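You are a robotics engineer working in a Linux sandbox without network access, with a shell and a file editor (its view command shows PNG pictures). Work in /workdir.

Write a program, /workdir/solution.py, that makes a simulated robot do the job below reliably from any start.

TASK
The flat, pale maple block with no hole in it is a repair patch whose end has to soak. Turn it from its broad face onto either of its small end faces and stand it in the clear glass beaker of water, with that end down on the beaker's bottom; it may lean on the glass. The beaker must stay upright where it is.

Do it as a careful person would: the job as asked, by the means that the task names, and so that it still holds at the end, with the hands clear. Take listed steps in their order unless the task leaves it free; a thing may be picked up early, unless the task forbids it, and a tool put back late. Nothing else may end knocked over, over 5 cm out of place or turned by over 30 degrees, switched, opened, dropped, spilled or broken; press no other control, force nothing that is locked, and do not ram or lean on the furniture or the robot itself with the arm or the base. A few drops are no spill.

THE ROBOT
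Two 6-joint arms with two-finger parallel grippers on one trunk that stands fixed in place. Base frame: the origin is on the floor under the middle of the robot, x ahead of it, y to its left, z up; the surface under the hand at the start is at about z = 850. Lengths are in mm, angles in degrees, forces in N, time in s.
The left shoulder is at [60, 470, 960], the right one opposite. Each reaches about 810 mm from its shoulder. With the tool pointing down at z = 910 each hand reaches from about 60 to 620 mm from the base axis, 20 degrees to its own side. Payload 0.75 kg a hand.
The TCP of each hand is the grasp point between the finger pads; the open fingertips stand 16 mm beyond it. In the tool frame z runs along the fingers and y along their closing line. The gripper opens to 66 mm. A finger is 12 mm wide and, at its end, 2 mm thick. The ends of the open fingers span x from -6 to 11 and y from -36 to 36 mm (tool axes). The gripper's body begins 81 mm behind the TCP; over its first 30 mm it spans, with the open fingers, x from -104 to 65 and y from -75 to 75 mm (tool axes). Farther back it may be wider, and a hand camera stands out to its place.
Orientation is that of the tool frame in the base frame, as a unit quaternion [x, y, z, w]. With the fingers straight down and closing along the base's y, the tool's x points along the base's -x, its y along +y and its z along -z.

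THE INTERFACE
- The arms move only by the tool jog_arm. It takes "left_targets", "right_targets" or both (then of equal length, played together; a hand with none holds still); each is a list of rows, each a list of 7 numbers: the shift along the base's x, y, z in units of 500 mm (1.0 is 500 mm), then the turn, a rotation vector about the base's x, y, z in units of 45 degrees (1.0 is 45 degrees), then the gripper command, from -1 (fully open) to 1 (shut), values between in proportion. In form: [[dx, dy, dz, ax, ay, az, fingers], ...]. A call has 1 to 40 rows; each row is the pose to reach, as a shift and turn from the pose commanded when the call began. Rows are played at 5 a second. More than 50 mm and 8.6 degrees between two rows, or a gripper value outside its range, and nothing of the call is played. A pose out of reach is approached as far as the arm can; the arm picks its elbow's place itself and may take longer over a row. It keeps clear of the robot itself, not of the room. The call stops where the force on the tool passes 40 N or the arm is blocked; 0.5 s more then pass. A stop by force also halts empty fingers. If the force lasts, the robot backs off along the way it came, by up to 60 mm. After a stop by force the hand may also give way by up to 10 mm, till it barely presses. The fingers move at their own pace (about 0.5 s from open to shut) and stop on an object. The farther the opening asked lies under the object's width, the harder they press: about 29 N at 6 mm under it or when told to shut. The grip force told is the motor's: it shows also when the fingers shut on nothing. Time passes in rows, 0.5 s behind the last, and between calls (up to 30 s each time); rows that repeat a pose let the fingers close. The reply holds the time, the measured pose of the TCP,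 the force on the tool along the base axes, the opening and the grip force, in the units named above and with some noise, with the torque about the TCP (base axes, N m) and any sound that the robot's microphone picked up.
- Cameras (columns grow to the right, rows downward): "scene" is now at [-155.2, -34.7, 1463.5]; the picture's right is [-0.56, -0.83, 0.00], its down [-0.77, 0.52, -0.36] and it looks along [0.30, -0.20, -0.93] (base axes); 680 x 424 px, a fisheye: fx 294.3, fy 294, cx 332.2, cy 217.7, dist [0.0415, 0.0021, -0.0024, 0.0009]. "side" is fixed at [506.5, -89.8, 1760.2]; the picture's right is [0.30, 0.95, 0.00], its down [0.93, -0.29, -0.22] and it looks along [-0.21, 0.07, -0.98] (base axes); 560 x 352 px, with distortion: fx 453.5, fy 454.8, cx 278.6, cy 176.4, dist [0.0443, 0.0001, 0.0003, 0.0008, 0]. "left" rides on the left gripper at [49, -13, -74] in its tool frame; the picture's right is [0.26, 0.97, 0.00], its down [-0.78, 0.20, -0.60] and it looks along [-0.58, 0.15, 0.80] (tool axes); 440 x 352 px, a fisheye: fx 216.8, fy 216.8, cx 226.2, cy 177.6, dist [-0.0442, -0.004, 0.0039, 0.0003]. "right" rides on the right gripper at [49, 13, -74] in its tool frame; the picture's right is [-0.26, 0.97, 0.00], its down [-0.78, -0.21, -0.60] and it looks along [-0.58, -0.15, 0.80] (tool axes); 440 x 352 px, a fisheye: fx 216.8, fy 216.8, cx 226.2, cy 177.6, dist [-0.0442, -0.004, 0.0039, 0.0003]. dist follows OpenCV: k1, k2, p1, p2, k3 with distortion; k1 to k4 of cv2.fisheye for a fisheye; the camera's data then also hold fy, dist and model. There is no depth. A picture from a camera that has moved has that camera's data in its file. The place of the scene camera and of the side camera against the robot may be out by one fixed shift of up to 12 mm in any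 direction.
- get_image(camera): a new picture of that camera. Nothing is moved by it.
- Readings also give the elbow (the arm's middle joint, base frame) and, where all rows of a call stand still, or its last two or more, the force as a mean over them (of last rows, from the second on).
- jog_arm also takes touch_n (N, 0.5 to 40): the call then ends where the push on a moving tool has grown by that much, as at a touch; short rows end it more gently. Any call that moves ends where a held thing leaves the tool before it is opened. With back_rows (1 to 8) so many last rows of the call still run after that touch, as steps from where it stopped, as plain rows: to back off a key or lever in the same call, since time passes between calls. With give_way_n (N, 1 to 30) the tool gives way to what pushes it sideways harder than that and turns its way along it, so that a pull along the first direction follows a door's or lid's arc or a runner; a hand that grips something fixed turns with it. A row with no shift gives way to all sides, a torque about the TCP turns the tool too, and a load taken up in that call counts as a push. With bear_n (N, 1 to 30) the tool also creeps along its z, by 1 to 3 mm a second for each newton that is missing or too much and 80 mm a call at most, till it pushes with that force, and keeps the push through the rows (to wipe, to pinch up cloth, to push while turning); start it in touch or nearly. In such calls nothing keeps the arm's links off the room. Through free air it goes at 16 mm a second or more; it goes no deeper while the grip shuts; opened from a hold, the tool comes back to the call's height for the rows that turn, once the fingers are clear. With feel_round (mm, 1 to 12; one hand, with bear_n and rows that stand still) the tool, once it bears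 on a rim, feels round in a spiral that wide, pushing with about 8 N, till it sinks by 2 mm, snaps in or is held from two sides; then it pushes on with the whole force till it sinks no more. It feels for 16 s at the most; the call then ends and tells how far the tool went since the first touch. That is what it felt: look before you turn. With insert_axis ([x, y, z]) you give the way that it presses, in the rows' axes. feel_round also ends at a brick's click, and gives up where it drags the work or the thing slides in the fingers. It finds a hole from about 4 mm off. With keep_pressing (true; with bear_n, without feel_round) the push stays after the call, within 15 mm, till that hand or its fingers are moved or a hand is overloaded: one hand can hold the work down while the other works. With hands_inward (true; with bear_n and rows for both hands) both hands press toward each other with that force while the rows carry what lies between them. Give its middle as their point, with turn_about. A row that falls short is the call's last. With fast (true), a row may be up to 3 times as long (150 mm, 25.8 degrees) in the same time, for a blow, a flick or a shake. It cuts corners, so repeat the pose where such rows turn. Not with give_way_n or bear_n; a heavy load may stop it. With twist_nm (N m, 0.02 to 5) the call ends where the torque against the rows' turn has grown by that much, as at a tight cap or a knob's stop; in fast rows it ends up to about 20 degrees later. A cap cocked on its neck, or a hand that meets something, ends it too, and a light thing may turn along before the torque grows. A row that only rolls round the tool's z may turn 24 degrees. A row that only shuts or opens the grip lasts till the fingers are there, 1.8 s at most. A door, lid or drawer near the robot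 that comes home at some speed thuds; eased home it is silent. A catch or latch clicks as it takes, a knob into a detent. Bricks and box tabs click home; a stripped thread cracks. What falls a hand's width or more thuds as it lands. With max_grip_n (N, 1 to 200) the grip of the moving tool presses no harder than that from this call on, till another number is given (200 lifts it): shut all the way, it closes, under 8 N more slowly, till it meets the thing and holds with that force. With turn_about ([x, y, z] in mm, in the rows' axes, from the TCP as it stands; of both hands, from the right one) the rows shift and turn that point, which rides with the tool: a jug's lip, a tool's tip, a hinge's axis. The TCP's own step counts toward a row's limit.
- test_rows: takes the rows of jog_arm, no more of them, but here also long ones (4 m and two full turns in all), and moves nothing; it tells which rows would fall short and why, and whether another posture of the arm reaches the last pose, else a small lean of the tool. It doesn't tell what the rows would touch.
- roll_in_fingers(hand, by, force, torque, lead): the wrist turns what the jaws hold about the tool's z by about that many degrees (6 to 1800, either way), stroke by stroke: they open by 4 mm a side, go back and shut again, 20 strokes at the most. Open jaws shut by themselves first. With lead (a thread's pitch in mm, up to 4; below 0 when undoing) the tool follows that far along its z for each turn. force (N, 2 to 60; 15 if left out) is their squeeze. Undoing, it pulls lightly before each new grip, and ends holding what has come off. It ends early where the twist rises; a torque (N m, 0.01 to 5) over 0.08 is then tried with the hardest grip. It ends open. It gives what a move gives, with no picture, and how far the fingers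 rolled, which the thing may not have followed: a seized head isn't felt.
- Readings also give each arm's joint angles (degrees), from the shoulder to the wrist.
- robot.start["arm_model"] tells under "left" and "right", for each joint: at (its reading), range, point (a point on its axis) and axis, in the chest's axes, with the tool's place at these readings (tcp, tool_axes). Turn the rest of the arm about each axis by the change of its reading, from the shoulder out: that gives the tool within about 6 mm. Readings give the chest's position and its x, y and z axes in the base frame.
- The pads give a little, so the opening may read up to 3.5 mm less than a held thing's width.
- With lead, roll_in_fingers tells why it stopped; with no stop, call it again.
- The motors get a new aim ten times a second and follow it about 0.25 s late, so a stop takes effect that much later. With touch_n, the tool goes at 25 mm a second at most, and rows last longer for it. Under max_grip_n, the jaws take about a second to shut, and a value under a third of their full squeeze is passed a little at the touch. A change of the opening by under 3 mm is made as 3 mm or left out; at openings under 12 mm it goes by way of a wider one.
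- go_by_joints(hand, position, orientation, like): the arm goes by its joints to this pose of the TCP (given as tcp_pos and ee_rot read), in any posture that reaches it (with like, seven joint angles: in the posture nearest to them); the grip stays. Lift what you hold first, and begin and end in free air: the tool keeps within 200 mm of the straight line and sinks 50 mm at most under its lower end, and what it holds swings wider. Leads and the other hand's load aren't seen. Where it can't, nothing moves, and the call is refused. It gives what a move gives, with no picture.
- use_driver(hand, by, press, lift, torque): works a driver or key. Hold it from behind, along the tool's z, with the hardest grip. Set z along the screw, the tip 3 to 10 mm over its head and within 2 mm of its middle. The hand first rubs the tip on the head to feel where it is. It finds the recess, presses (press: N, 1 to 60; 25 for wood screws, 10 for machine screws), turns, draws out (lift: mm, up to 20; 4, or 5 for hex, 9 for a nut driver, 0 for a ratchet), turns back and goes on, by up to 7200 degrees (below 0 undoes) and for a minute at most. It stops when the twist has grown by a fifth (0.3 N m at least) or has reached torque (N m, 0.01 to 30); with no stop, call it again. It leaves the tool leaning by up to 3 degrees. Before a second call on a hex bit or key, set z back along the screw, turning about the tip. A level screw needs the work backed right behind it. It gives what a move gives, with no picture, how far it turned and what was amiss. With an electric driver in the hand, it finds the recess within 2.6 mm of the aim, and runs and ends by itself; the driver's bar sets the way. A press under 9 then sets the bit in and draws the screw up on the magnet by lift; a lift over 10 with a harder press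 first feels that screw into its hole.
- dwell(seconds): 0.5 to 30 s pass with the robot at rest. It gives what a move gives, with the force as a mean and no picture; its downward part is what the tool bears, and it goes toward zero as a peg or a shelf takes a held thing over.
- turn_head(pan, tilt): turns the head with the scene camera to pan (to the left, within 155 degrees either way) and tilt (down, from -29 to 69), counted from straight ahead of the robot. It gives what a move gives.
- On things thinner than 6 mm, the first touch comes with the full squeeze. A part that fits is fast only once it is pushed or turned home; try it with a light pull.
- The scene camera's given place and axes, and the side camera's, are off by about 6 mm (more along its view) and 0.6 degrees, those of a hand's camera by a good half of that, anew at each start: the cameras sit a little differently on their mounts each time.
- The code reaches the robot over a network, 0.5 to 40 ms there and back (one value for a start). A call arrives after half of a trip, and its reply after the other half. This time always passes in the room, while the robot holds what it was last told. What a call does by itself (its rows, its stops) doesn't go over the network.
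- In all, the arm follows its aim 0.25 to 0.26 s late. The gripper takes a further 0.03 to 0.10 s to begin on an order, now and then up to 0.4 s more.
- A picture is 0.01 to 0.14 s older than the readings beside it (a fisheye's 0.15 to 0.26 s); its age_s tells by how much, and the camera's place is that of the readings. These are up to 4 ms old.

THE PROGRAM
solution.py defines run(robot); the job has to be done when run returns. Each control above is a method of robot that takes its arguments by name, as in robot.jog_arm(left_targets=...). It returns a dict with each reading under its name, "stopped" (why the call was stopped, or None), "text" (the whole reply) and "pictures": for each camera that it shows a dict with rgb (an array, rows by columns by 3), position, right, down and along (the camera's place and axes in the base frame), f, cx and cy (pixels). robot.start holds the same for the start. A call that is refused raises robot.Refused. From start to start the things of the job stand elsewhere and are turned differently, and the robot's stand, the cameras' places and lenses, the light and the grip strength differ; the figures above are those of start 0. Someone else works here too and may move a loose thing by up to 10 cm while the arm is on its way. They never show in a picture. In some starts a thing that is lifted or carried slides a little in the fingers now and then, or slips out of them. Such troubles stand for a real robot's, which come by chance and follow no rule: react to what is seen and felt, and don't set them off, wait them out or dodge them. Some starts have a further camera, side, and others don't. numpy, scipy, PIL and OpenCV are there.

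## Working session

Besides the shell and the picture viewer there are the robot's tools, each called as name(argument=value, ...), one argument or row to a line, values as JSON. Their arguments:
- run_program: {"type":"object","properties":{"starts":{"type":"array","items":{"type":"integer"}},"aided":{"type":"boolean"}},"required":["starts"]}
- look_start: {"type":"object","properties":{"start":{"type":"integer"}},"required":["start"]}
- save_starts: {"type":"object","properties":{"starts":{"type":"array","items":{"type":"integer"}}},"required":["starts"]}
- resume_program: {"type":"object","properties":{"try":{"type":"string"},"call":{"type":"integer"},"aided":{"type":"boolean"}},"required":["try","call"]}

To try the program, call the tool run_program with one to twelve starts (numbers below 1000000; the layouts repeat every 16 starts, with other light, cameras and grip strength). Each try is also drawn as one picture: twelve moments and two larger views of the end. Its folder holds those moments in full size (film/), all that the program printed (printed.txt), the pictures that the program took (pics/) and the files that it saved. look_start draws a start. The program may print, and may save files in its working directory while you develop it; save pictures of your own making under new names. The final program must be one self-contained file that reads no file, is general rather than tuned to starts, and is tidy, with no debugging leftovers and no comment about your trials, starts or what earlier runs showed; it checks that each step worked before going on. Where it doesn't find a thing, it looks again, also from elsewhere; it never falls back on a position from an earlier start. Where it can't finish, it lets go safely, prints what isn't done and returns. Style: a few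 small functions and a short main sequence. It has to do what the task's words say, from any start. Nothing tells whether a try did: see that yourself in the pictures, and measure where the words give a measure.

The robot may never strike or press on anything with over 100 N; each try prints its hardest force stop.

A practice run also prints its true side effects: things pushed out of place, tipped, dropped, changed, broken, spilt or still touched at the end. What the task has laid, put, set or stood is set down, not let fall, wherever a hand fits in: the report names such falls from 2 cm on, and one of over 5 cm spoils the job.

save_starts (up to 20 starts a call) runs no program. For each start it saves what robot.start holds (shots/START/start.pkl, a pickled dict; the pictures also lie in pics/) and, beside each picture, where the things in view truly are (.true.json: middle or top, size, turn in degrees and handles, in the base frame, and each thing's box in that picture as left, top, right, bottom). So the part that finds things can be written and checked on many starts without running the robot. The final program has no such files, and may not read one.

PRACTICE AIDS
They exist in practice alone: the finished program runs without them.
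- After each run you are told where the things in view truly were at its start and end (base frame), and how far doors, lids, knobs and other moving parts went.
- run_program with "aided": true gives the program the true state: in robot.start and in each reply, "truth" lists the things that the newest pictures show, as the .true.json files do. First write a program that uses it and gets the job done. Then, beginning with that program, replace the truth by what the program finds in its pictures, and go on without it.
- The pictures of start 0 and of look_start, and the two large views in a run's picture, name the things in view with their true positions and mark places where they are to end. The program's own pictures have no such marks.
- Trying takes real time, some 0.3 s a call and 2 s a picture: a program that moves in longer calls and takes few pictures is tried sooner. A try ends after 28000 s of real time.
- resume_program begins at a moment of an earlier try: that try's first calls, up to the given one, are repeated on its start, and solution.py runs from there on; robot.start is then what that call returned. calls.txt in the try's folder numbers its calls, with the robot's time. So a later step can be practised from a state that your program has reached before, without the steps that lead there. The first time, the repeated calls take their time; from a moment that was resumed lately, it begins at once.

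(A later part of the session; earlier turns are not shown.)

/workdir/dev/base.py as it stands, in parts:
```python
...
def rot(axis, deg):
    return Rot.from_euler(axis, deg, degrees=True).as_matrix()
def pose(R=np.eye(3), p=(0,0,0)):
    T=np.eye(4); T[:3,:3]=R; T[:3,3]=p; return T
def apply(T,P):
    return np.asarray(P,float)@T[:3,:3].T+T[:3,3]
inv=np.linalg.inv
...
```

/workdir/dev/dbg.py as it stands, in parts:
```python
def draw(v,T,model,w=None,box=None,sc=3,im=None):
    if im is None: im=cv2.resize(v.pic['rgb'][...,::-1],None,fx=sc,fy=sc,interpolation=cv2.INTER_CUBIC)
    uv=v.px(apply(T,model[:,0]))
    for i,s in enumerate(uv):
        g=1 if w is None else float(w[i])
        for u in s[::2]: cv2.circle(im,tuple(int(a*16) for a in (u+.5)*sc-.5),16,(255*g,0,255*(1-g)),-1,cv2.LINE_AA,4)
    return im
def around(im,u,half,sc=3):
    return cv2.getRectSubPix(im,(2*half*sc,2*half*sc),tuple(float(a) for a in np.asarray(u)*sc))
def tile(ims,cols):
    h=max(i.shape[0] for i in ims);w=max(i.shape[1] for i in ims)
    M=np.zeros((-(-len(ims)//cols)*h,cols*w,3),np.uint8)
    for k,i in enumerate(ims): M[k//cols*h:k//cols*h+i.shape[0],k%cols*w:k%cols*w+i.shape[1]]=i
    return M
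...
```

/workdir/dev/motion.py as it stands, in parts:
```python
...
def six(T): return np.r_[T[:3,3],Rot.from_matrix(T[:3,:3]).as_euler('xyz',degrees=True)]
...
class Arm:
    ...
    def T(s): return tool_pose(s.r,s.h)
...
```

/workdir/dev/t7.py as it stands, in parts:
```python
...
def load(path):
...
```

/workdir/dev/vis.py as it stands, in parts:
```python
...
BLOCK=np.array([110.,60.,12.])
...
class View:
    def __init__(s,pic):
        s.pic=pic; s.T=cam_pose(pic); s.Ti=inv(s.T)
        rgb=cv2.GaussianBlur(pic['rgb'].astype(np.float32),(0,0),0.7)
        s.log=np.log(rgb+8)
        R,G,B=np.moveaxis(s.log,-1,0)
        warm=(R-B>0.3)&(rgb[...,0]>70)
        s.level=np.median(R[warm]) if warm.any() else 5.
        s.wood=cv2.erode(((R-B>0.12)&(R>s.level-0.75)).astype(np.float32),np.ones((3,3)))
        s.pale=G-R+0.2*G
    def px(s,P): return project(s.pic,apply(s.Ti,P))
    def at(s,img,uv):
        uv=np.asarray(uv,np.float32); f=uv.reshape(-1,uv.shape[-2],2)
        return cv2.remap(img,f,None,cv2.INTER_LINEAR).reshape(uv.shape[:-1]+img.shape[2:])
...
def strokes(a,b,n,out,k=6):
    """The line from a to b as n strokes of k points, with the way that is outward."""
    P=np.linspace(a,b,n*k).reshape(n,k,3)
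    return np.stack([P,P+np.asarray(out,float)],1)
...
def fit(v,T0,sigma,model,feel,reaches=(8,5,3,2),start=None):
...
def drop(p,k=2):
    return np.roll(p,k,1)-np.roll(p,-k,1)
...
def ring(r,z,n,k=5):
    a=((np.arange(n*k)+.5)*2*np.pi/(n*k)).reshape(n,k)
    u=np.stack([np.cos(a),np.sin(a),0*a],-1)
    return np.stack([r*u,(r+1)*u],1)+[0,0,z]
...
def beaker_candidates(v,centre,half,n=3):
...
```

```bash
cd /workdir/dev && cat motion.py e5.py e6.py dbg.py t7.py t8.py ../mont.py
```

```text
import pickle
np.set_printoptions(precision=1,suppress=True,linewidth=170)
def gap(A,B):
    return np.linalg.norm(A[:3,3]-B[:3,3]), np.degrees(Rot.from_matrix(A[:3,:3]@B[:3,:3].T).magnitude())
def six(T): return np.r_[T[:3,3],Rot.from_matrix(T[:3,:3]).as_euler('xyz',degrees=True)]
def up(T,dz): return pose(p=[0,0,dz])@T
def between(A,B,t):
    return pose((Rot.from_matrix(B[:3,:3]@A[:3,:3].T)**t).as_matrix()@A[:3,:3],A[:3,3]+t*(B[:3,3]-A[:3,3]))
class Arm:
    def __init__(s,robot,h):
        s.robot,s.h,s.r,s.grip=robot,h,robot.start,-1.
        s.log=[]; s.moves=[]; s.wind=np.zeros(6); s.mount=None
    @property
    def T(s): return tool_pose(s.r,s.h)
    @property
    def width(s): return s.r[s.h+'_width']
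    def near(s,T,q):
        return min(ik(s.h,T),key=lambda a:np.abs(a-q).sum(),default=None)
    @property
    def q(s):
        q=np.delete(s.r[s.h+'_joint angles'],2); a=s.near(s.T,q)
        return a if a is not None and np.abs(a-q).max()<.6 else q
    def band(s,q):
        T=fk(s.h,q); reach=np.linalg.norm((T[:3,3]-HAND*T[:3,2]-sh(s.h))[:2])
        return np.array([.15,.45+.0016*reach,.45,.12,.25,.15])
    def note(s,tag):
        r=s.r;h=s.h
        print(f"{tag:8s} t={r['clock']} p={r[h+'_tcp_pos']} q={s.q.round()} F={r[h+'_force']} w={r[h+'_width']} g={r[h+'_grasp_force']} stop={r['stopped']}")
    def jog(s,qs,q0,**kw):
        C=fk(s.h,q0)
        rows=[]
        for q in qs:
            P=fk(s.h,q)
            rows.append([*((P[:3,3]-C[:3,3])/500).tolist(),*(Rot.from_matrix(P[:3,:3]@C[:3,:3].T).as_rotvec(degrees=True)/45).tolist(),s.grip])
        s.r=s.robot.jog_arm(**{s.h+'_targets':rows},**kw)
    def follow(s,curve,n,**kw):
        q0=s.q
        t=np.arange(1,n+1)/n; path=[q0]+[curve(a) for a in (1-np.cos(np.pi*t))/2]
        way=np.zeros(6); cmds=[]; anchor=q0
        for q in path[1:]:
            far=np.abs(q-anchor)>.06
            way=np.where(far,np.sign(q-anchor),way); anchor=np.where(far,q,anchor); cmds.append([q,way])
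        for c,nx in zip(cmds[-2::-1],cmds[::-1]): c[1]=np.where(c[1]==0,nx[1],c[1])
        rows=[q0+.8*cmds[0][1]*s.band(q0)]+[q+w*s.band(q) for q,w in cmds]
        rows+=[rows[-1]]*2+[path[-1]]
        s.jog(rows,q0+s.wind,**kw)
        s.moves.append((q0,path[-1],s.q,s.wind,way,s.r[s.h+'_force'],s.r[s.h+'_ft_torque']))
        moved=(s.q-q0)*way>0.1
        s.wind=np.where(moved,0,np.clip(path[-1]-s.q,-s.band(q0),s.band(q0)))
    def line(s,G,step=25,**kw):
        T=s.T; d,a=gap(G,T); last=[s.q]
        def curve(t):
            last.append(s.near(between(T,G,t),last[-1])); return last[-1]
        s.follow(curve,int(max(d/step,a/4))+3,**kw)
    def swing(s,q1):
        q0=s.q; P=[fk(s.h,q0+(q1-q0)*t) for t in np.linspace(0,1,21)]
        d,a=20*np.max([gap(a,b) for a,b in zip(P,P[1:])],0)
        n=int(max(d/24,a/4))+3
        if n>36:
            s.swing((q0+q1)/2); s.swing(q1)
        else: s.follow(lambda t:q0+(q1-q0)*t,n)
    def err(s,G):
        T=s.T
        return np.r_[T[:3,3]-G[:3,3],Rot.from_matrix(T[:3,:3]@G[:3,:3].T).as_rotvec(degrees=True)]
    def fingers(s,g,**kw):
        s.grip=g; s.r=s.robot.jog_arm(**{s.h+'_targets':[[0,0,0,0,0,0,g]]*5},**kw)
    def look(s,cam=None,tag=''):
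        cam=cam or s.h
        r=s.robot.get_image(camera=cam)
        s.log.append((tag,cam,r,s.r,s.mount))
        v=View(r['pictures'][cam])
        if cam==s.h and s.mount is not None:
            v.T=s.T@s.mount; v.Ti=inv(v.T)
        return v
    def save(s): pickle.dump((s.log,s.moves),open('log.pkl','wb'))
LEAN=22
TIP=np.array([-1.9,0,17.3])
GRASP=pose(rot('y',180-LEAN),np.array([-41,0,1.])-rot('y',180-LEAN)@TIP)
def azimuth(d): return np.degrees(np.arctan2(d[1],d[0]))
def ease(q): return min(margin(q),abs(q[4])-8,q[2]-20)
def run(robot):
    R=Arm(robot,'right');L=Arm(robot,'left')
    try: go(robot,R,L)
    finally: R.save()
def go(robot,R,L):
    L.line(pose(L.T[:3,:3],[280,430,1150]))
    robot.turn_head(pan=0,tilt=50)
    v=R.look('scene','scene'); c=block_candidates(v,(430,-40),300)[0]
    rad=azimuth(c[1]-sh('right')); psi=rad+(c[2]-rad+90)%180-90
    B=pose(rot('z',psi),c[1])
    R.swing(ik('right',up(B@GRASP,110))[0])
    v=R.look(tag='hi'); T,w,x=fit_fingers(v,R.T,R.width); R.mount=inv(T)@v.T; print('fingers',x,w.mean())
    v.T=R.T@R.mount; v.Ti=inv(v.T)
    def find(v,B):
        c=block_candidates(v,B[:3,3],130)[0]; a=azimuth(B[:3,0])
        return fit(v,pose(rot('z',a+(c[2]-a+90)%180-90),c[1]),np.array([10,10,15,3,3,4.]),FACE,feel_lying,(8,5,3,2))
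    B,w,x=find(v,B); print('hi',six(B),w.mean())
    hs=[60,25,14,14,0,0]
    while hs:
        hgt=hs.pop(0)
        G=B@up(GRASP,hgt); R.line(G); e=R.err(G)
        v=R.look(tag=f'h{hgt}')
        B1,w,x=fit(v,B,np.array([4,4,4,1.5,1.5,2]),FACE,feel_lying,(8,5,3,2))
        if w.mean()<.4:
            R.line(up(R.T,100-hgt)); B,w,x=find(R.look(tag='hi'),B); print('moved',six(B),w.mean()); hs=[60,25,14,14,0,0]; continue
        B=B1; print(hgt,e,'B',six(B),round(w.mean(),2),'off',six(inv(B)@R.T@inv(up(GRASP,hgt))),R.r['right_force'])
    R.fingers(1); R.note('shut')
    v=R.look(tag='shut'); B,w,x=fit(v,B,np.array([4,4,4,1.5,1.5,2]),FACE,feel_lying); H=inv(R.T)@B; print('held',six(GRASP@H),w.mean())
    for dz in(30,170):
        R.line(up(R.T,dz)); R.note('lift')
        v=R.look(tag=f'lift{dz}'); B,w,x=fit(v,R.T@H,np.array([2,2,2,2,4,2]),FACE,feel_lying); H=inv(R.T)@B; print('held',six(GRASP@H),w.mean())
    k=np.array([t for t in R.look('scene','scene2') and R.log[-1][2]['truth'] if 'beaker' in t['name']][0]['centre'])
    rad=azimuth(k-sh('right'))
    def ins(phi,z): return pose(rot('z',phi)@rot('y',90)@rot('x',180),[k[0],k[1],z+55])@inv(H)
    def worth(phi):
        qs=[ik('right',ins(phi,z)) for z in(985,852)]
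        return min(ease(q[0]) if q else -99 for q in qs)-.1*abs(phi-rad)
    phi=max(rad+np.arange(-50,51,5),key=worth); print('phi',phi-rad,worth(phi))
    R.swing(ik('right',ins(phi,990))[0]); R.note('over')
    for z in(985,965):
        R.line(ins(phi,z)); print(R.err(ins(phi,z))); R.look(tag=f'over{z}')
    R.look('scene','scene3');R.note('end')
def azimuth(d): return np.degrees(np.arctan2(d[1],d[0]))
def run(robot):
    R=Arm(robot,'right');L=Arm(robot,'left')
    try: go(robot,R,L)
    finally: R.save()
def go(robot,R,L):
    L.line(pose(L.T[:3,:3],[280,430,1150]))
    v=R.look(tag='s'); T,w,x=fit_fingers(v,R.T,R.width); R.mount=inv(T)@v.T; print('fingers',x,w.mean())
    k=np.array([t for t in robot.start['truth'] if 'beaker' in t['name']][0]['centre'])
    rad=azimuth(k-sh('right'))
    Rg=rot('z',rad-25)@rot('y',112)@rot('z',180)
    R.swing(ik('right',pose(Rg,[k[0],k[1],1070]))[0])
    for d in([0,0,1065],[45,0,1065],[45,0,1000],[0,0,1000],[45,40,1000],[45,-40,1000],[-30,0,1000]):
        R.line(pose(Rg,[k[0],k[1],0]+rot('z',rad-25)@d)); R.look(tag=str(d))
def draw(v,T,model,w=None,box=None,sc=3,im=None):
    if im is None: im=cv2.resize(v.pic['rgb'][...,::-1],None,fx=sc,fy=sc,interpolation=cv2.INTER_CUBIC)
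    uv=v.px(apply(T,model[:,0]))
    for i,s in enumerate(uv):
        g=1 if w is None else float(w[i])
        for u in s[::2]: cv2.circle(im,tuple(int(a*16) for a in (u+.5)*sc-.5),16,(255*g,0,255*(1-g)),-1,cv2.LINE_AA,4)
    return im
def around(im,u,half,sc=3):
    return cv2.getRectSubPix(im,(2*half*sc,2*half*sc),tuple(float(a) for a in np.asarray(u)*sc))
def tile(ims,cols):
    h=max(i.shape[0] for i in ims);w=max(i.shape[1] for i in ims)
    M=np.zeros((-(-len(ims)//cols)*h,cols*w,3),np.uint8)
    for k,i in enumerate(ims): M[k//cols*h:k//cols*h+i.shape[0],k%cols*w:k%cols*w+i.shape[1]]=i
    return M
def six(T): return np.r_[T[:3,3],Rot.from_matrix(T[:3,:3]).as_euler('xyz',degrees=True)]
for f in('base','vis','motion','dbg'):exec(open(f+'.py').read())
def load(path):
    out=[]
    for tag,cam,r,rr,mo in pickle.load(open(path+'/log.pkl','rb'))[0]:
        v=View(r['pictures'][cam]);v.tool=None
        if cam in('left','right'):
            v.tool=tool_pose(rr,cam);v.width=rr[cam+'_width']
            if mo is not None: v.T=v.tool@mo;v.Ti=inv(v.T)
        v.tag,v.cam,v.truth=tag,cam,r.get('truth');out.append(v)
    return out
if __name__=='__main__':
  ims=[]
  for s in(1,7,10):
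    V=load(f'../runs/007_start{s}')[1:]
    k=[t for t in V[0].truth if 'beaker' in t['name']][0]['centre']
    K=None
    for i,v in enumerate(V):
        if K is None:
            c=beaker_candidates(v,k,80);K=pose(p=c[0][1]);print(c[0])
        K,w,x=fit(v,K,np.array([10,10,12,3,3,.1]),BEAKER,feel_beaker,(8,5,3,2))
        print(v.tag,six(K@pose(p=[0,0,94])),w[:24].mean().round(2),w[24:].mean().round(2))
        if i in(0,2,3,4): ims.append(around(draw(v,K,BEAKER,w),v.px(K[:3,3]+[0,0,80]),72))
  cv2.imwrite('../v/a.png',tile(ims,4))
exec(open('t7.py').read().split("if __name__")[0])
np.set_printoptions(precision=2)
N=48
def model(p):
    r2,z2,amp,wid,dz=p
    m=ring(35.5,94,N,3); a=np.degrees(np.arctan2(m[:,0,:,1],m[:,0,:,0])); b=np.exp(-np.abs(a/wid)**1.5)
    m[...,:2]*=(1+amp*b/35.5)[:,None,:,None]; m[...,2]+=dz*b[:,None]
    return np.concatenate([m,ring(r2,z2,24,3)])
def feel(v,at):
    g=v.at(v.pic['rgb'][...,1].astype(np.float32),at[:N]).mean(1)
    rgb=v.at(v.pic['rgb'].astype(np.float32),at[N:]).mean(1)
    return np.r_[np.tanh(-drop(g)/50),np.tanh(-drop(rgb[...,0]-rgb[...,2])/25)]
p=np.array([32,29.5,4,15,0.]);data=[]
for s in(1,7,10):
    V=load(f'../runs/007_start{s}')[1:]
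    t=[t for t in V[0].truth if 'beaker' in t['name']][0];K=None
    for i,v in enumerate(V):
        if K is None: c=beaker_candidates(v,t['centre'],80);K=pose(p=c[0][1])
        K,w,x=fit(v,K,np.array([10,10,12,3,3,.1]),BEAKER,feel_beaker,(8,5,3,2))
        K2,w,x=fit(v,K@pose(rot('z',t['yaw']+180)),np.array([10,10,12,3,3,6]),model(p),feel,(4,3,2))
        data.append([s,v,K2])
for it in range(3):
    obs=[snap(v,K,model(p),feel,3) for s,v,K in data]
    for (s,v,K),(uv,n,w) in zip(data,obs):
        c=apply(inv(K),v.T[:3,3]);P=model(p)[N:,0,1];t=(94-P[:,2:])/(c[2]-P[:,2:]);w[N:]*=np.linalg.norm((P+t*(c-P))[:,:2],axis=1)<30
    def res(z):
        r=[];m=model(z[:5])[:,0];tilt={}
        for i,((s,v,K),(uv,n,w)) in enumerate(zip(data,obs)):
            T=K@nudge(z[5+6*i:][:6])
            e=np.sum((v.px(apply(T,m))-uv)*n,-1).mean(1)
            r.append(w*np.sign(e)*.4*np.sqrt(np.log1p((e/.4)**2))/.2); tilt.setdefault(s,[]).append(T[:2,2]*57.3)
        return np.r_[np.concatenate(r),np.concatenate([(np.array(t)-np.mean(t,0)).ravel()/.25 for t in tilt.values()])]
    o=least_squares(res,np.r_[p,np.zeros(6*len(data))],max_nfev=8,x_scale='jac')
    p=o.x[:5]
    for i,d in enumerate(data): d[2]=d[2]@nudge(o.x[5+6*i:][:6])
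    print(p,np.sqrt(np.mean(o.fun**2))*.2)
R=[]
for s,v,K in data:
    print(s,v.tag,apply(K,[0,0,94]),K[:2,2]*57.3)
    uv,n,w=snap(v,K,model(p),feel,2.5); R.append(np.where(w>.5,np.sum((uv-v.px(apply(K,model(p)[:,0])))*n,-1).mean(1),np.nan))
print(np.nanmedian(R,0))
import sys,cv2,numpy as np
def montage(files,out,cols,scale=1.0):
    ims=[cv2.imread(f) for f in files]
    ims=[cv2.resize(i,None,fx=scale,fy=scale,interpolation=cv2.INTER_AREA if scale<1 else cv2.INTER_CUBIC) for i in ims]
    h=max(i.shape[0] for i in ims);w=max(i.shape[1] for i in ims)
    rows=(len(ims)+cols-1)//cols
    M=np.zeros((rows*h,cols*w,3),np.uint8)
    for k,i in enumerate(ims):
        cv2.putText(i,'/'.join(files[k].split('/')[-3:]).replace('pics/',''),(3,12),0,0.4,(0,255,0),1)
        M[k//cols*h:k//cols*h+i.shape[0],k%cols*w:k%cols*w+i.shape[1]]=i
    cv2.imwrite(out,M)
if __name__=='__main__':
    montage(sys.argv[4:],sys.argv[1],int(sys.argv[2]),float(sys.argv[3]))
```

```bash
cd /workdir && ls runs/006_start4 runs/006_start4/pics && cat runs/006_start4/printed.txt && cd dev && cat > t9.py <<'E'
exec(open('t7.py').read().split("if __name__")[0])
V=load('../runs/006_start4')
print([v.tag for v in V])
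ims=[cv2.resize(v.pic['rgb'][...,::-1],None,fx=2,fy=2,interpolation=cv2.INTER_CUBIC) for v in V if v.tag in('shut','lift170','over985','over965')]
cv2.imwrite('../v/a.png',tile(ims,2))
E
python3 t9.py
```

```text
runs/006_start4:
calls.txt
film
film.png
log.pkl
pics
printed.txt
solution.py

runs/006_start4/pics:
000_left.json
000_left.png
000_right.json
000_right.png
000_scene.json
000_scene.png
000_side.json
000_side.png
004_scene.json
004_scene.png
006_right.json
006_right.png
009_right.json
009_right.png
011_right.json
011_right.png
013_right.json
013_right.png
016_right.json
016_right.png
018_right.json
018_right.png
020_right.json
020_right.png
023_right.json
023_right.png
025_right.json
025_right.png
028_right.json
028_right.png
029_scene.json
029_scene.png
035_right.json
035_right.png
037_right.json
037_right.png
038_scene.json
038_scene.png
fingers [-2.2  1.1  2.7 -0.1  0.   0.1] 0.45272233639374415
hi [432.8 -69.8 853.7  -0.8   1.7  23.7] 0.8158341702377163
60 [-0.7 -0.8 -2.1 -0.2 -0.1 -0.1] B [434.1 -67.2 853.8  -1.4   1.8  23.9] 0.7 off [-3.1 -2.7 -2.4  0.4 -0.  -0.3] [2.1, 3.7, 0.6]
25 [-2.3 -2.  -0.8 -0.1  0.2  0.2] B [434.9 -66.6 853.6  -0.9   1.6  23.7] 0.74 off [-4.2 -1.  -1.  -0.5  0.4  0.4] [-0.2, -0.8, -2.5]
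14 [-0.5  0.9  1.2 -0.1 -0.  -0.1] B [435.2 -65.9 854.1  -1.    1.5  23.8] 0.68 off [-0.6  0.3  0.7  0.1  0.1 -0.2] [-3.4, -6.5, -2.5]
14 [ 0.3  1.2  2.1  0.3 -0.2 -0. ] B [436.5 -65.9 854.6  -1.1   1.2  23.7] 0.69 off [-0.4  1.6  1.7  0.2 -0.   0.1] [1.1, 0.1, 0.7]
0 [ 0.9  2.1 -0.5  0.1 -0.1  0.1] B [436.2 -65.7 854.1  -1.    1.6  23.8] 0.66 off [ 1.9  1.4  0.2 -0.  -0.4 -0.1] [1.9, 1.2, -1.1]
0 [-0.2  0.9  1.6  0.2 -0.1 -0. ] B [435.4 -65.8 854.1  -1.    1.8  23.9] 0.68 off [ 1.   0.6  1.8  0.2 -0.4 -0.1] [2.8, 5.2, 0.2]
shut     t=23.9 p=[391.4, -84.4, 873.5] q=[ 54.  26.  93. -15.  45.  39.] F=[0.0, -2.4, 0.5] w=59.1 g=21.9 stop=None
held [-0.4 -0.2 -1.8 -0.4  0.4 -0.4] 0.6702099915337916
lift     t=26.1 p=[390.6, -84.6, 901.8] q=[ 54.  23.  91. -14.  49.  37.] F=[6.7, 7.6, 1.0] w=59.1 g=22.0 stop=None
held [-0.3 -0.1 -1.5  0.3  0.  -0.1] 0.5986637357413167
lift     t=29.3 p=[392.4, -80.6, 1072.3] q=[ 54.  19.  64. -11.  79.  30.] F=[-4.3, -5.9, -5.6] w=59.1 g=22.9 stop=None
held [-0.7 -0.2 -1.3  0.2  0.1 -0.4] 0.7137144086968962
phi -40.0 35.36347517825561
over     t=42.2 p=[292.5, 65.9, 1098.7] q=[ 81.  20.  77. -66.  54. -98.] F=[-0.4, -2.1, -1.7] w=59.1 g=21.7 stop=None
[ 0.1 -0.1 -4.7 -0.5  0.3 -0. ]
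[ 0.  -0.4 -0.3 -0.1 -0.  -0.1]
end      t=46.1 p=[292.2, 65.2, 1068.3] q=[ 82.  22.  82. -72.  54. -89.] F=[0.6, -9.4, -5.7] w=59.1 g=21.4 stop=None
['scene', 'hi', 'h60', 'h25', 'h14', 'h14', 'h0', 'h0', 'shut', 'lift30', 'lift170', 'scene2', 'over985', 'over965', 'scene3']
```

View /workdir/v/a.png

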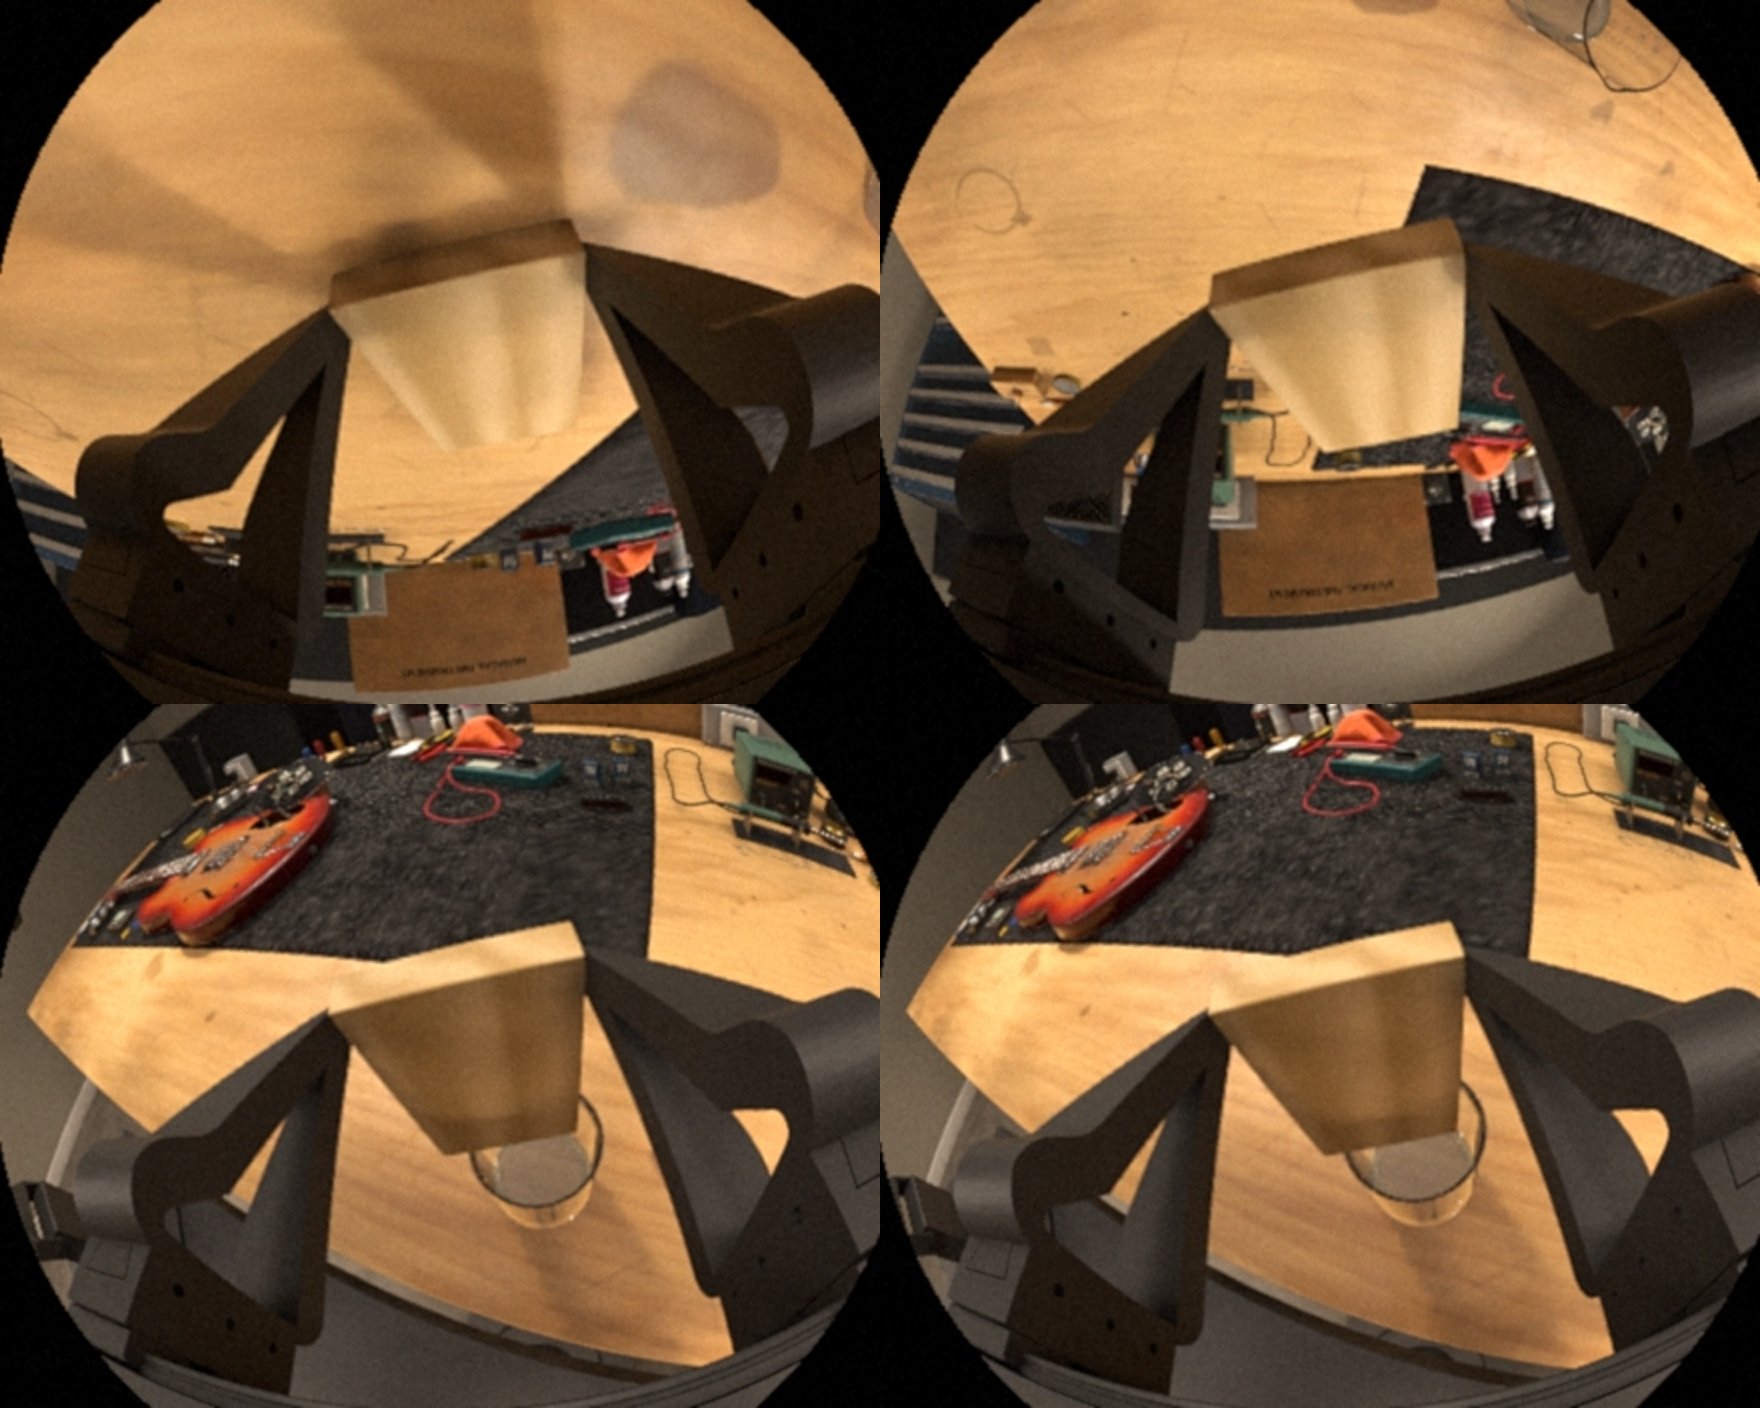

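```bash
cd /workdir/dev && cat > vis2.py <<'E'
LEAN=22
TIP=np.array([-1.9,0,17.3])
GRASP=pose(rot('y',180-LEAN),np.array([-41,0,1.])-rot('y',180-LEAN)@TIP)
def held_model():
    L,W,H=BLOCK/2
    return np.concatenate([strokes([x,4-W,z],[x,W-4,z],4,o,8) for x,z,o in((-L,H,[-1,0,0]),(-L,-H,[0,0,-1]),(L,H,[1,0,0]))]+
        [strokes([18-L,s*W,H],[L-3,s*W,H],6,[0,s,0],8) for s in(-1,1)])
HELD=held_model()
def feel_edge(v,at):
    p=v.at(v.rgb,at).mean(1)
    return np.tanh(np.linalg.norm(drop(p),axis=-1)/45)
NR=48
def glass_model(water=(33.,24.)):
    m=ring(35.5,94,NR,3); a=np.degrees(np.arctan2(m[:,0,:,1],m[:,0,:,0])); b=np.exp(-np.abs(a/12.3)**1.5)
    m[...,:2]*=(1+3.73*b/35.5)[:,None,:,None]; m[...,2]+=b[:,None]
    return np.concatenate([m,ring(*water,24,3)])
GLASS=glass_model()
def hidden(v,B,P):
    eye=apply(inv(B),v.T[:3,3]); d=apply(inv(B),P)-eye
    a,b=(-BLOCK/2-1.5-eye)/d,(BLOCK/2+1.5-eye)/d
    return np.minimum(a,b).max(-1)<np.minimum(np.maximum(a,b).min(-1),1)
def fit_glass(v,K,B,sigma,reaches):
    P=GLASS[:,0,1]; eye=apply(inv(K),v.T[:3,3]); t=(94-P[:,2:])/(eye[2]-P[:,2:]); r=np.linalg.norm((P+t*(eye-P))[:,:2],axis=1)
    water=np.arange(len(P))>=NR
    show=~water|(np.abs(r-34)>3.5)
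    if B is not None: show&=~hidden(v,B,apply(K,P))
    water=water[show]
    def feel(v,at):
        p=v.at(v.rgb,at).mean(1)
        return np.tanh(np.where(water[:,None],-drop(p[...,0]-p[...,2])/25,-drop(p[...,1])/50))
    K,w,x=fit(v,K,sigma,GLASS[show],feel,reaches)
    return K,w,show
E
sed -i 's/s.pic=pic; s.T=cam_pose(pic)/s.pic=pic; s.rgb=pic["rgb"].astype(np.float32); s.T=cam_pose(pic)/' vis.py
cat > t9.py <<'E'
exec(open('t7.py').read().split("if __name__")[0]); exec(open('vis2.py').read())
import time
V=load('../runs/006_start4')
ims=[];K=None
for v in V:
    if v.tag not in('shut','lift170','over985','over965'): continue
    t0=time.process_time()
    B,w,x=fit(v,v.tool@inv(GRASP),np.array([3,1.5,3,1,4,1]),HELD,feel_edge,(8,5,3,2))
    print(v.tag,x,w.round(1),time.process_time()-t0)
    im=draw(v,B,HELD,w,sc=4)
    if 'over' in v.tag:
        t=[t for t in v.truth if 'beaker' in t['name']][0]
        if K is None:
            c=beaker_candidates(v,t['centre'],130);print(c);K=pose(rot('z',t['yaw']+180),c[0][1])
        K,w,show=fit_glass(v,K,B,np.array([10,10,12,3,3,10]),(8,5,3,2))
        print(six(K),w.round(1)); im=draw(v,K,GLASS[show],w,sc=4,im=im)
        E=inv(pose(rot('y',90)@rot('x',180)))
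        print('rim in block',apply(inv(B)@K,[0,0,94]),'axis',(inv(B)@K)[:3,2]*57.3)
    ims.append(around(im,(245,185),95,4))
cv2.imwrite('../v/a.png',tile(ims,2))
E
python3 t9.py
```

```text
shut [ 0.1 -0.3 -2.   0.1  0.3 -0.4] [0.9 1.  0.9 0.9 0.3 0.3 0.5 0.6 0.3 0.2 0.2 0.5 0.5 0.5 0.6 0.7 0.5 0.4 0.8 0.9 0.8 0.4 0.1 0.2] 0.01919746999999994
lift170 [ 0.3 -0.  -1.7 -0.1  0.1 -0.4] [0.7 0.9 0.8 0.9 0.9 0.9 0.9 0.4 0.9 1.  1.  1.  0.4 0.8 0.6 0.5 0.9 1.  1.  1.  1.  1.  1.  1. ] 0.018837709999999896
over985 [ 0.1 -0.3 -1.9  0.2  0.4 -0.3] [1.  1.  1.  1.  0.3 1.  1.  1.  1.  1.  0.9 0.8 1.  1.  1.  1.  1.  1.  1.  1.  1.  0.8 0.9 1. ] 0.01922999999999997
[(0.671701967716217, array([320.,  65., 850.]), np.float32(0.8132475), np.float32(0.6821937)), (0.3302856385707855, array([384., -21., 850.]), np.float32(0.5306437), np.float32(0.40185997)), (0.27935725450515747, array([360., -55., 850.]), np.float32(0.44353804), np.float32(0.39669633))]
[330.1  64.5 852.7   0.4  -7.6  -1.3] [0.8 0.8 0.8 0.8 0.8 0.9 0.8 0.7 0.6 0.5 0.5 0.6 0.7 0.8 0.8 0.9 0.7 0.8 0.9 0.9 0.9 0.8 0.8 0.9 0.9 0.8 0.8 0.1 0.8 0.4 0.  0.1 0.8 0.2 0.2 0.4 0.9 0.2 0.  0.3]
rim in block [88.6 11.1 -4.9] axis [-56.8  -2.6   7.2]
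over965 [ 0.1 -0.3 -1.9  0.1  0.4 -0.3] [1.  1.  1.  1.  0.2 1.  1.  1.  0.9 0.9 0.9 0.8 1.  1.  1.  1.  1.  1.  1.  1.  1.  0.8 1.  1. ] 0.01411211999999995
[324.2  67.  854.    1.5  -3.7  -0.5] [0.9 0.9 0.9 0.9 0.8 0.9 0.9 0.8 0.6 0.6 0.5 0.6 0.7 0.8 0.9 0.9 0.6 0.9 0.9 0.9 0.9 0.8 0.8 0.9 0.9 0.9 0.9 0.3 0.1 0.9 0.8]
rim in block [71.2 11.3 -4.6] axis [-57.2  -0.1   3.7]
```

View /workdir/v/a.png

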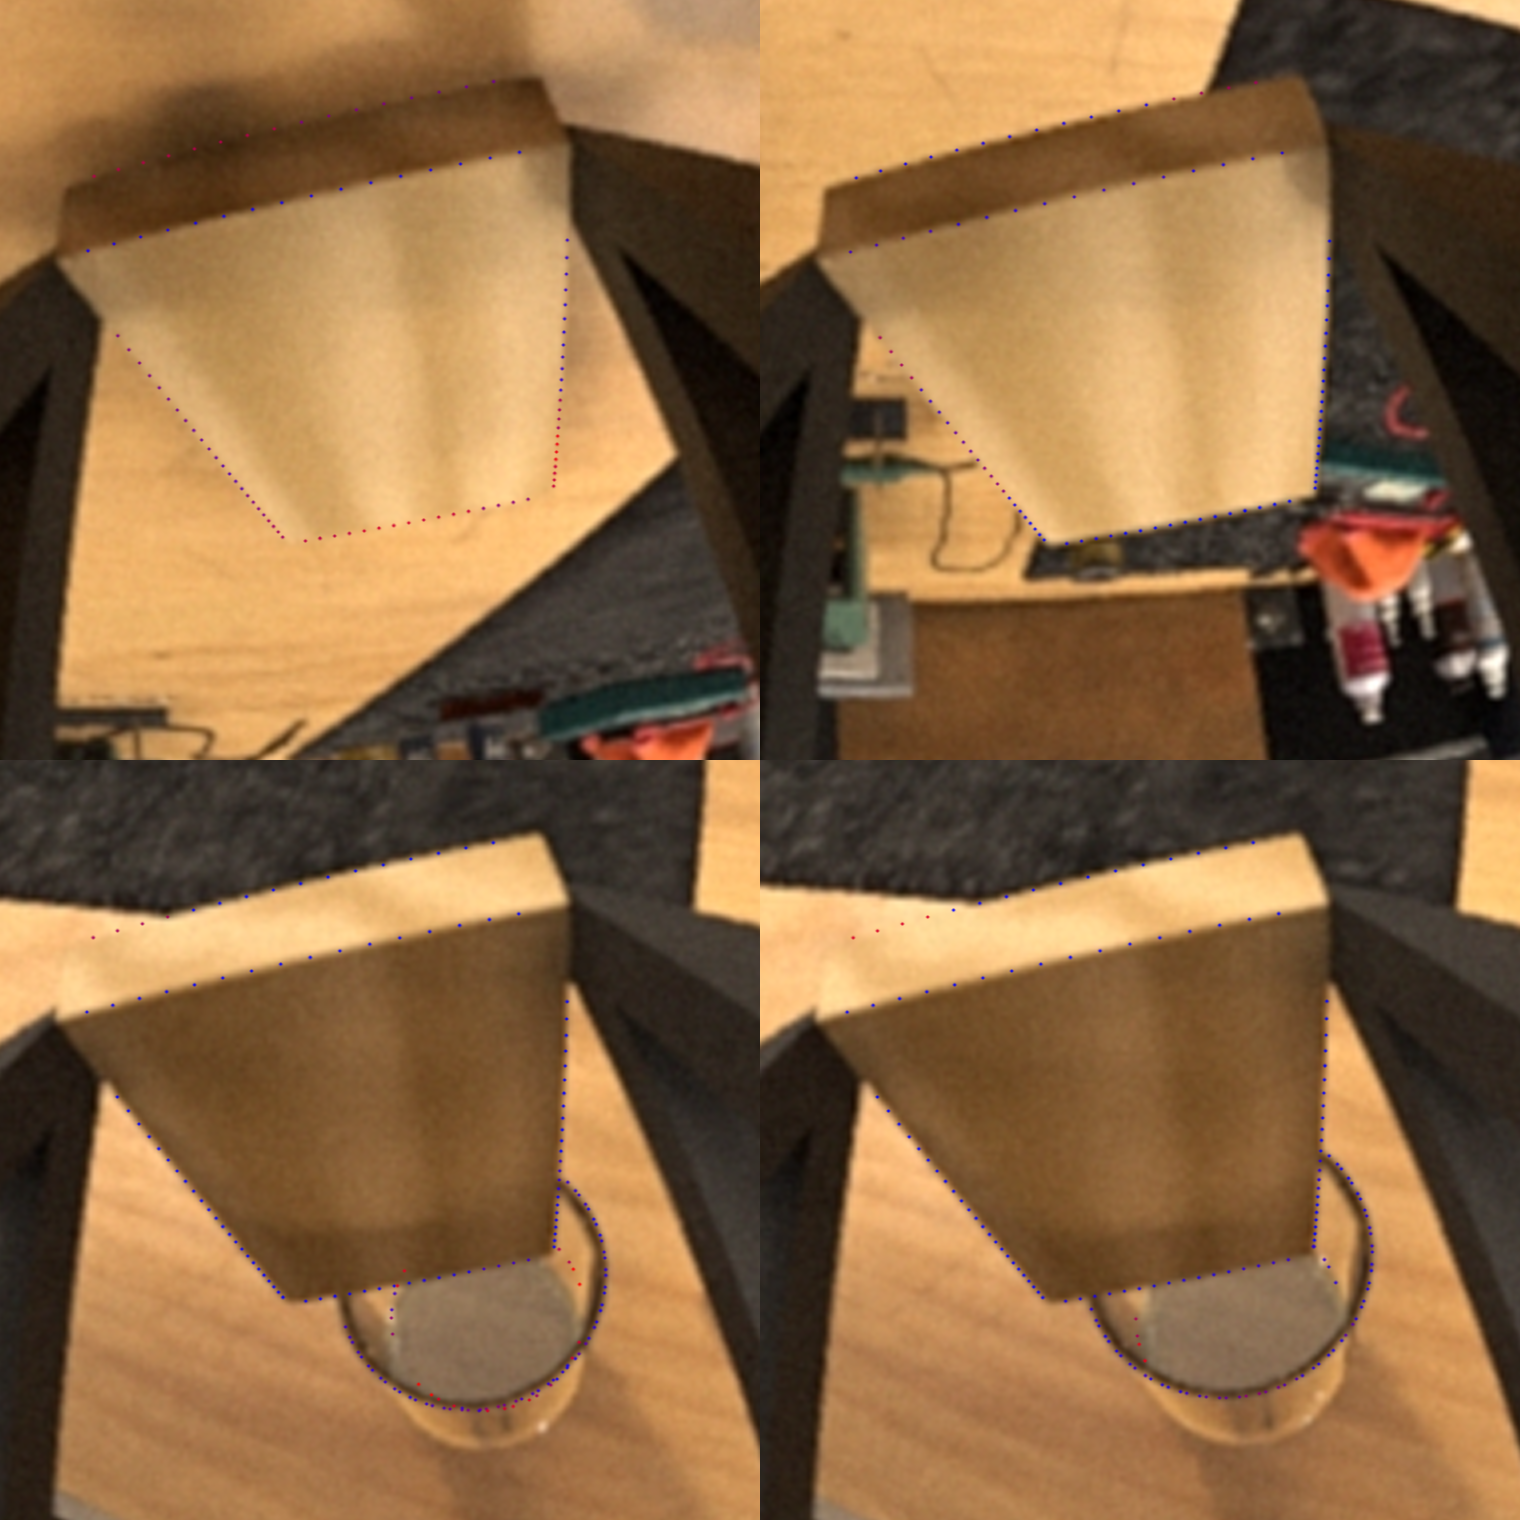

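```bash
cd /workdir/dev && cat > t10.py <<'E'
exec(open('t7.py').read().split("if __name__")[0]); exec(open('vis2.py').read())
V=[v for v in load('../runs/006_start4') if 'over' in v.tag]
for s in(1,7,10): V+=[load(f'../runs/007_start{s}')[1]]
ims=[]
for v in V[1:]:
    t=[t for t in v.truth if 'beaker' in t['name']][0]
    c=beaker_candidates(v,t['centre'],100);u=v.px(c[0][1]+[0,0,60])
    big=lambda a:cv2.resize(a,None,fx=5,fy=5,interpolation=cv2.INTER_CUBIC)
    ims.append(around(big(v.pic['rgb'][...,::-1]),u,52,5))
    g=np.clip((v.log[...,0]-v.log[...,2])*255,0,255).astype(np.uint8)
    ims.append(around(big(cv2.cvtColor(g,cv2.COLOR_GRAY2BGR)),u,52,5))
cv2.imwrite('../v/a.png',tile(ims[::2]+ims[1::2],4))
E
python3 t10.py
```

```text
(no output)
```

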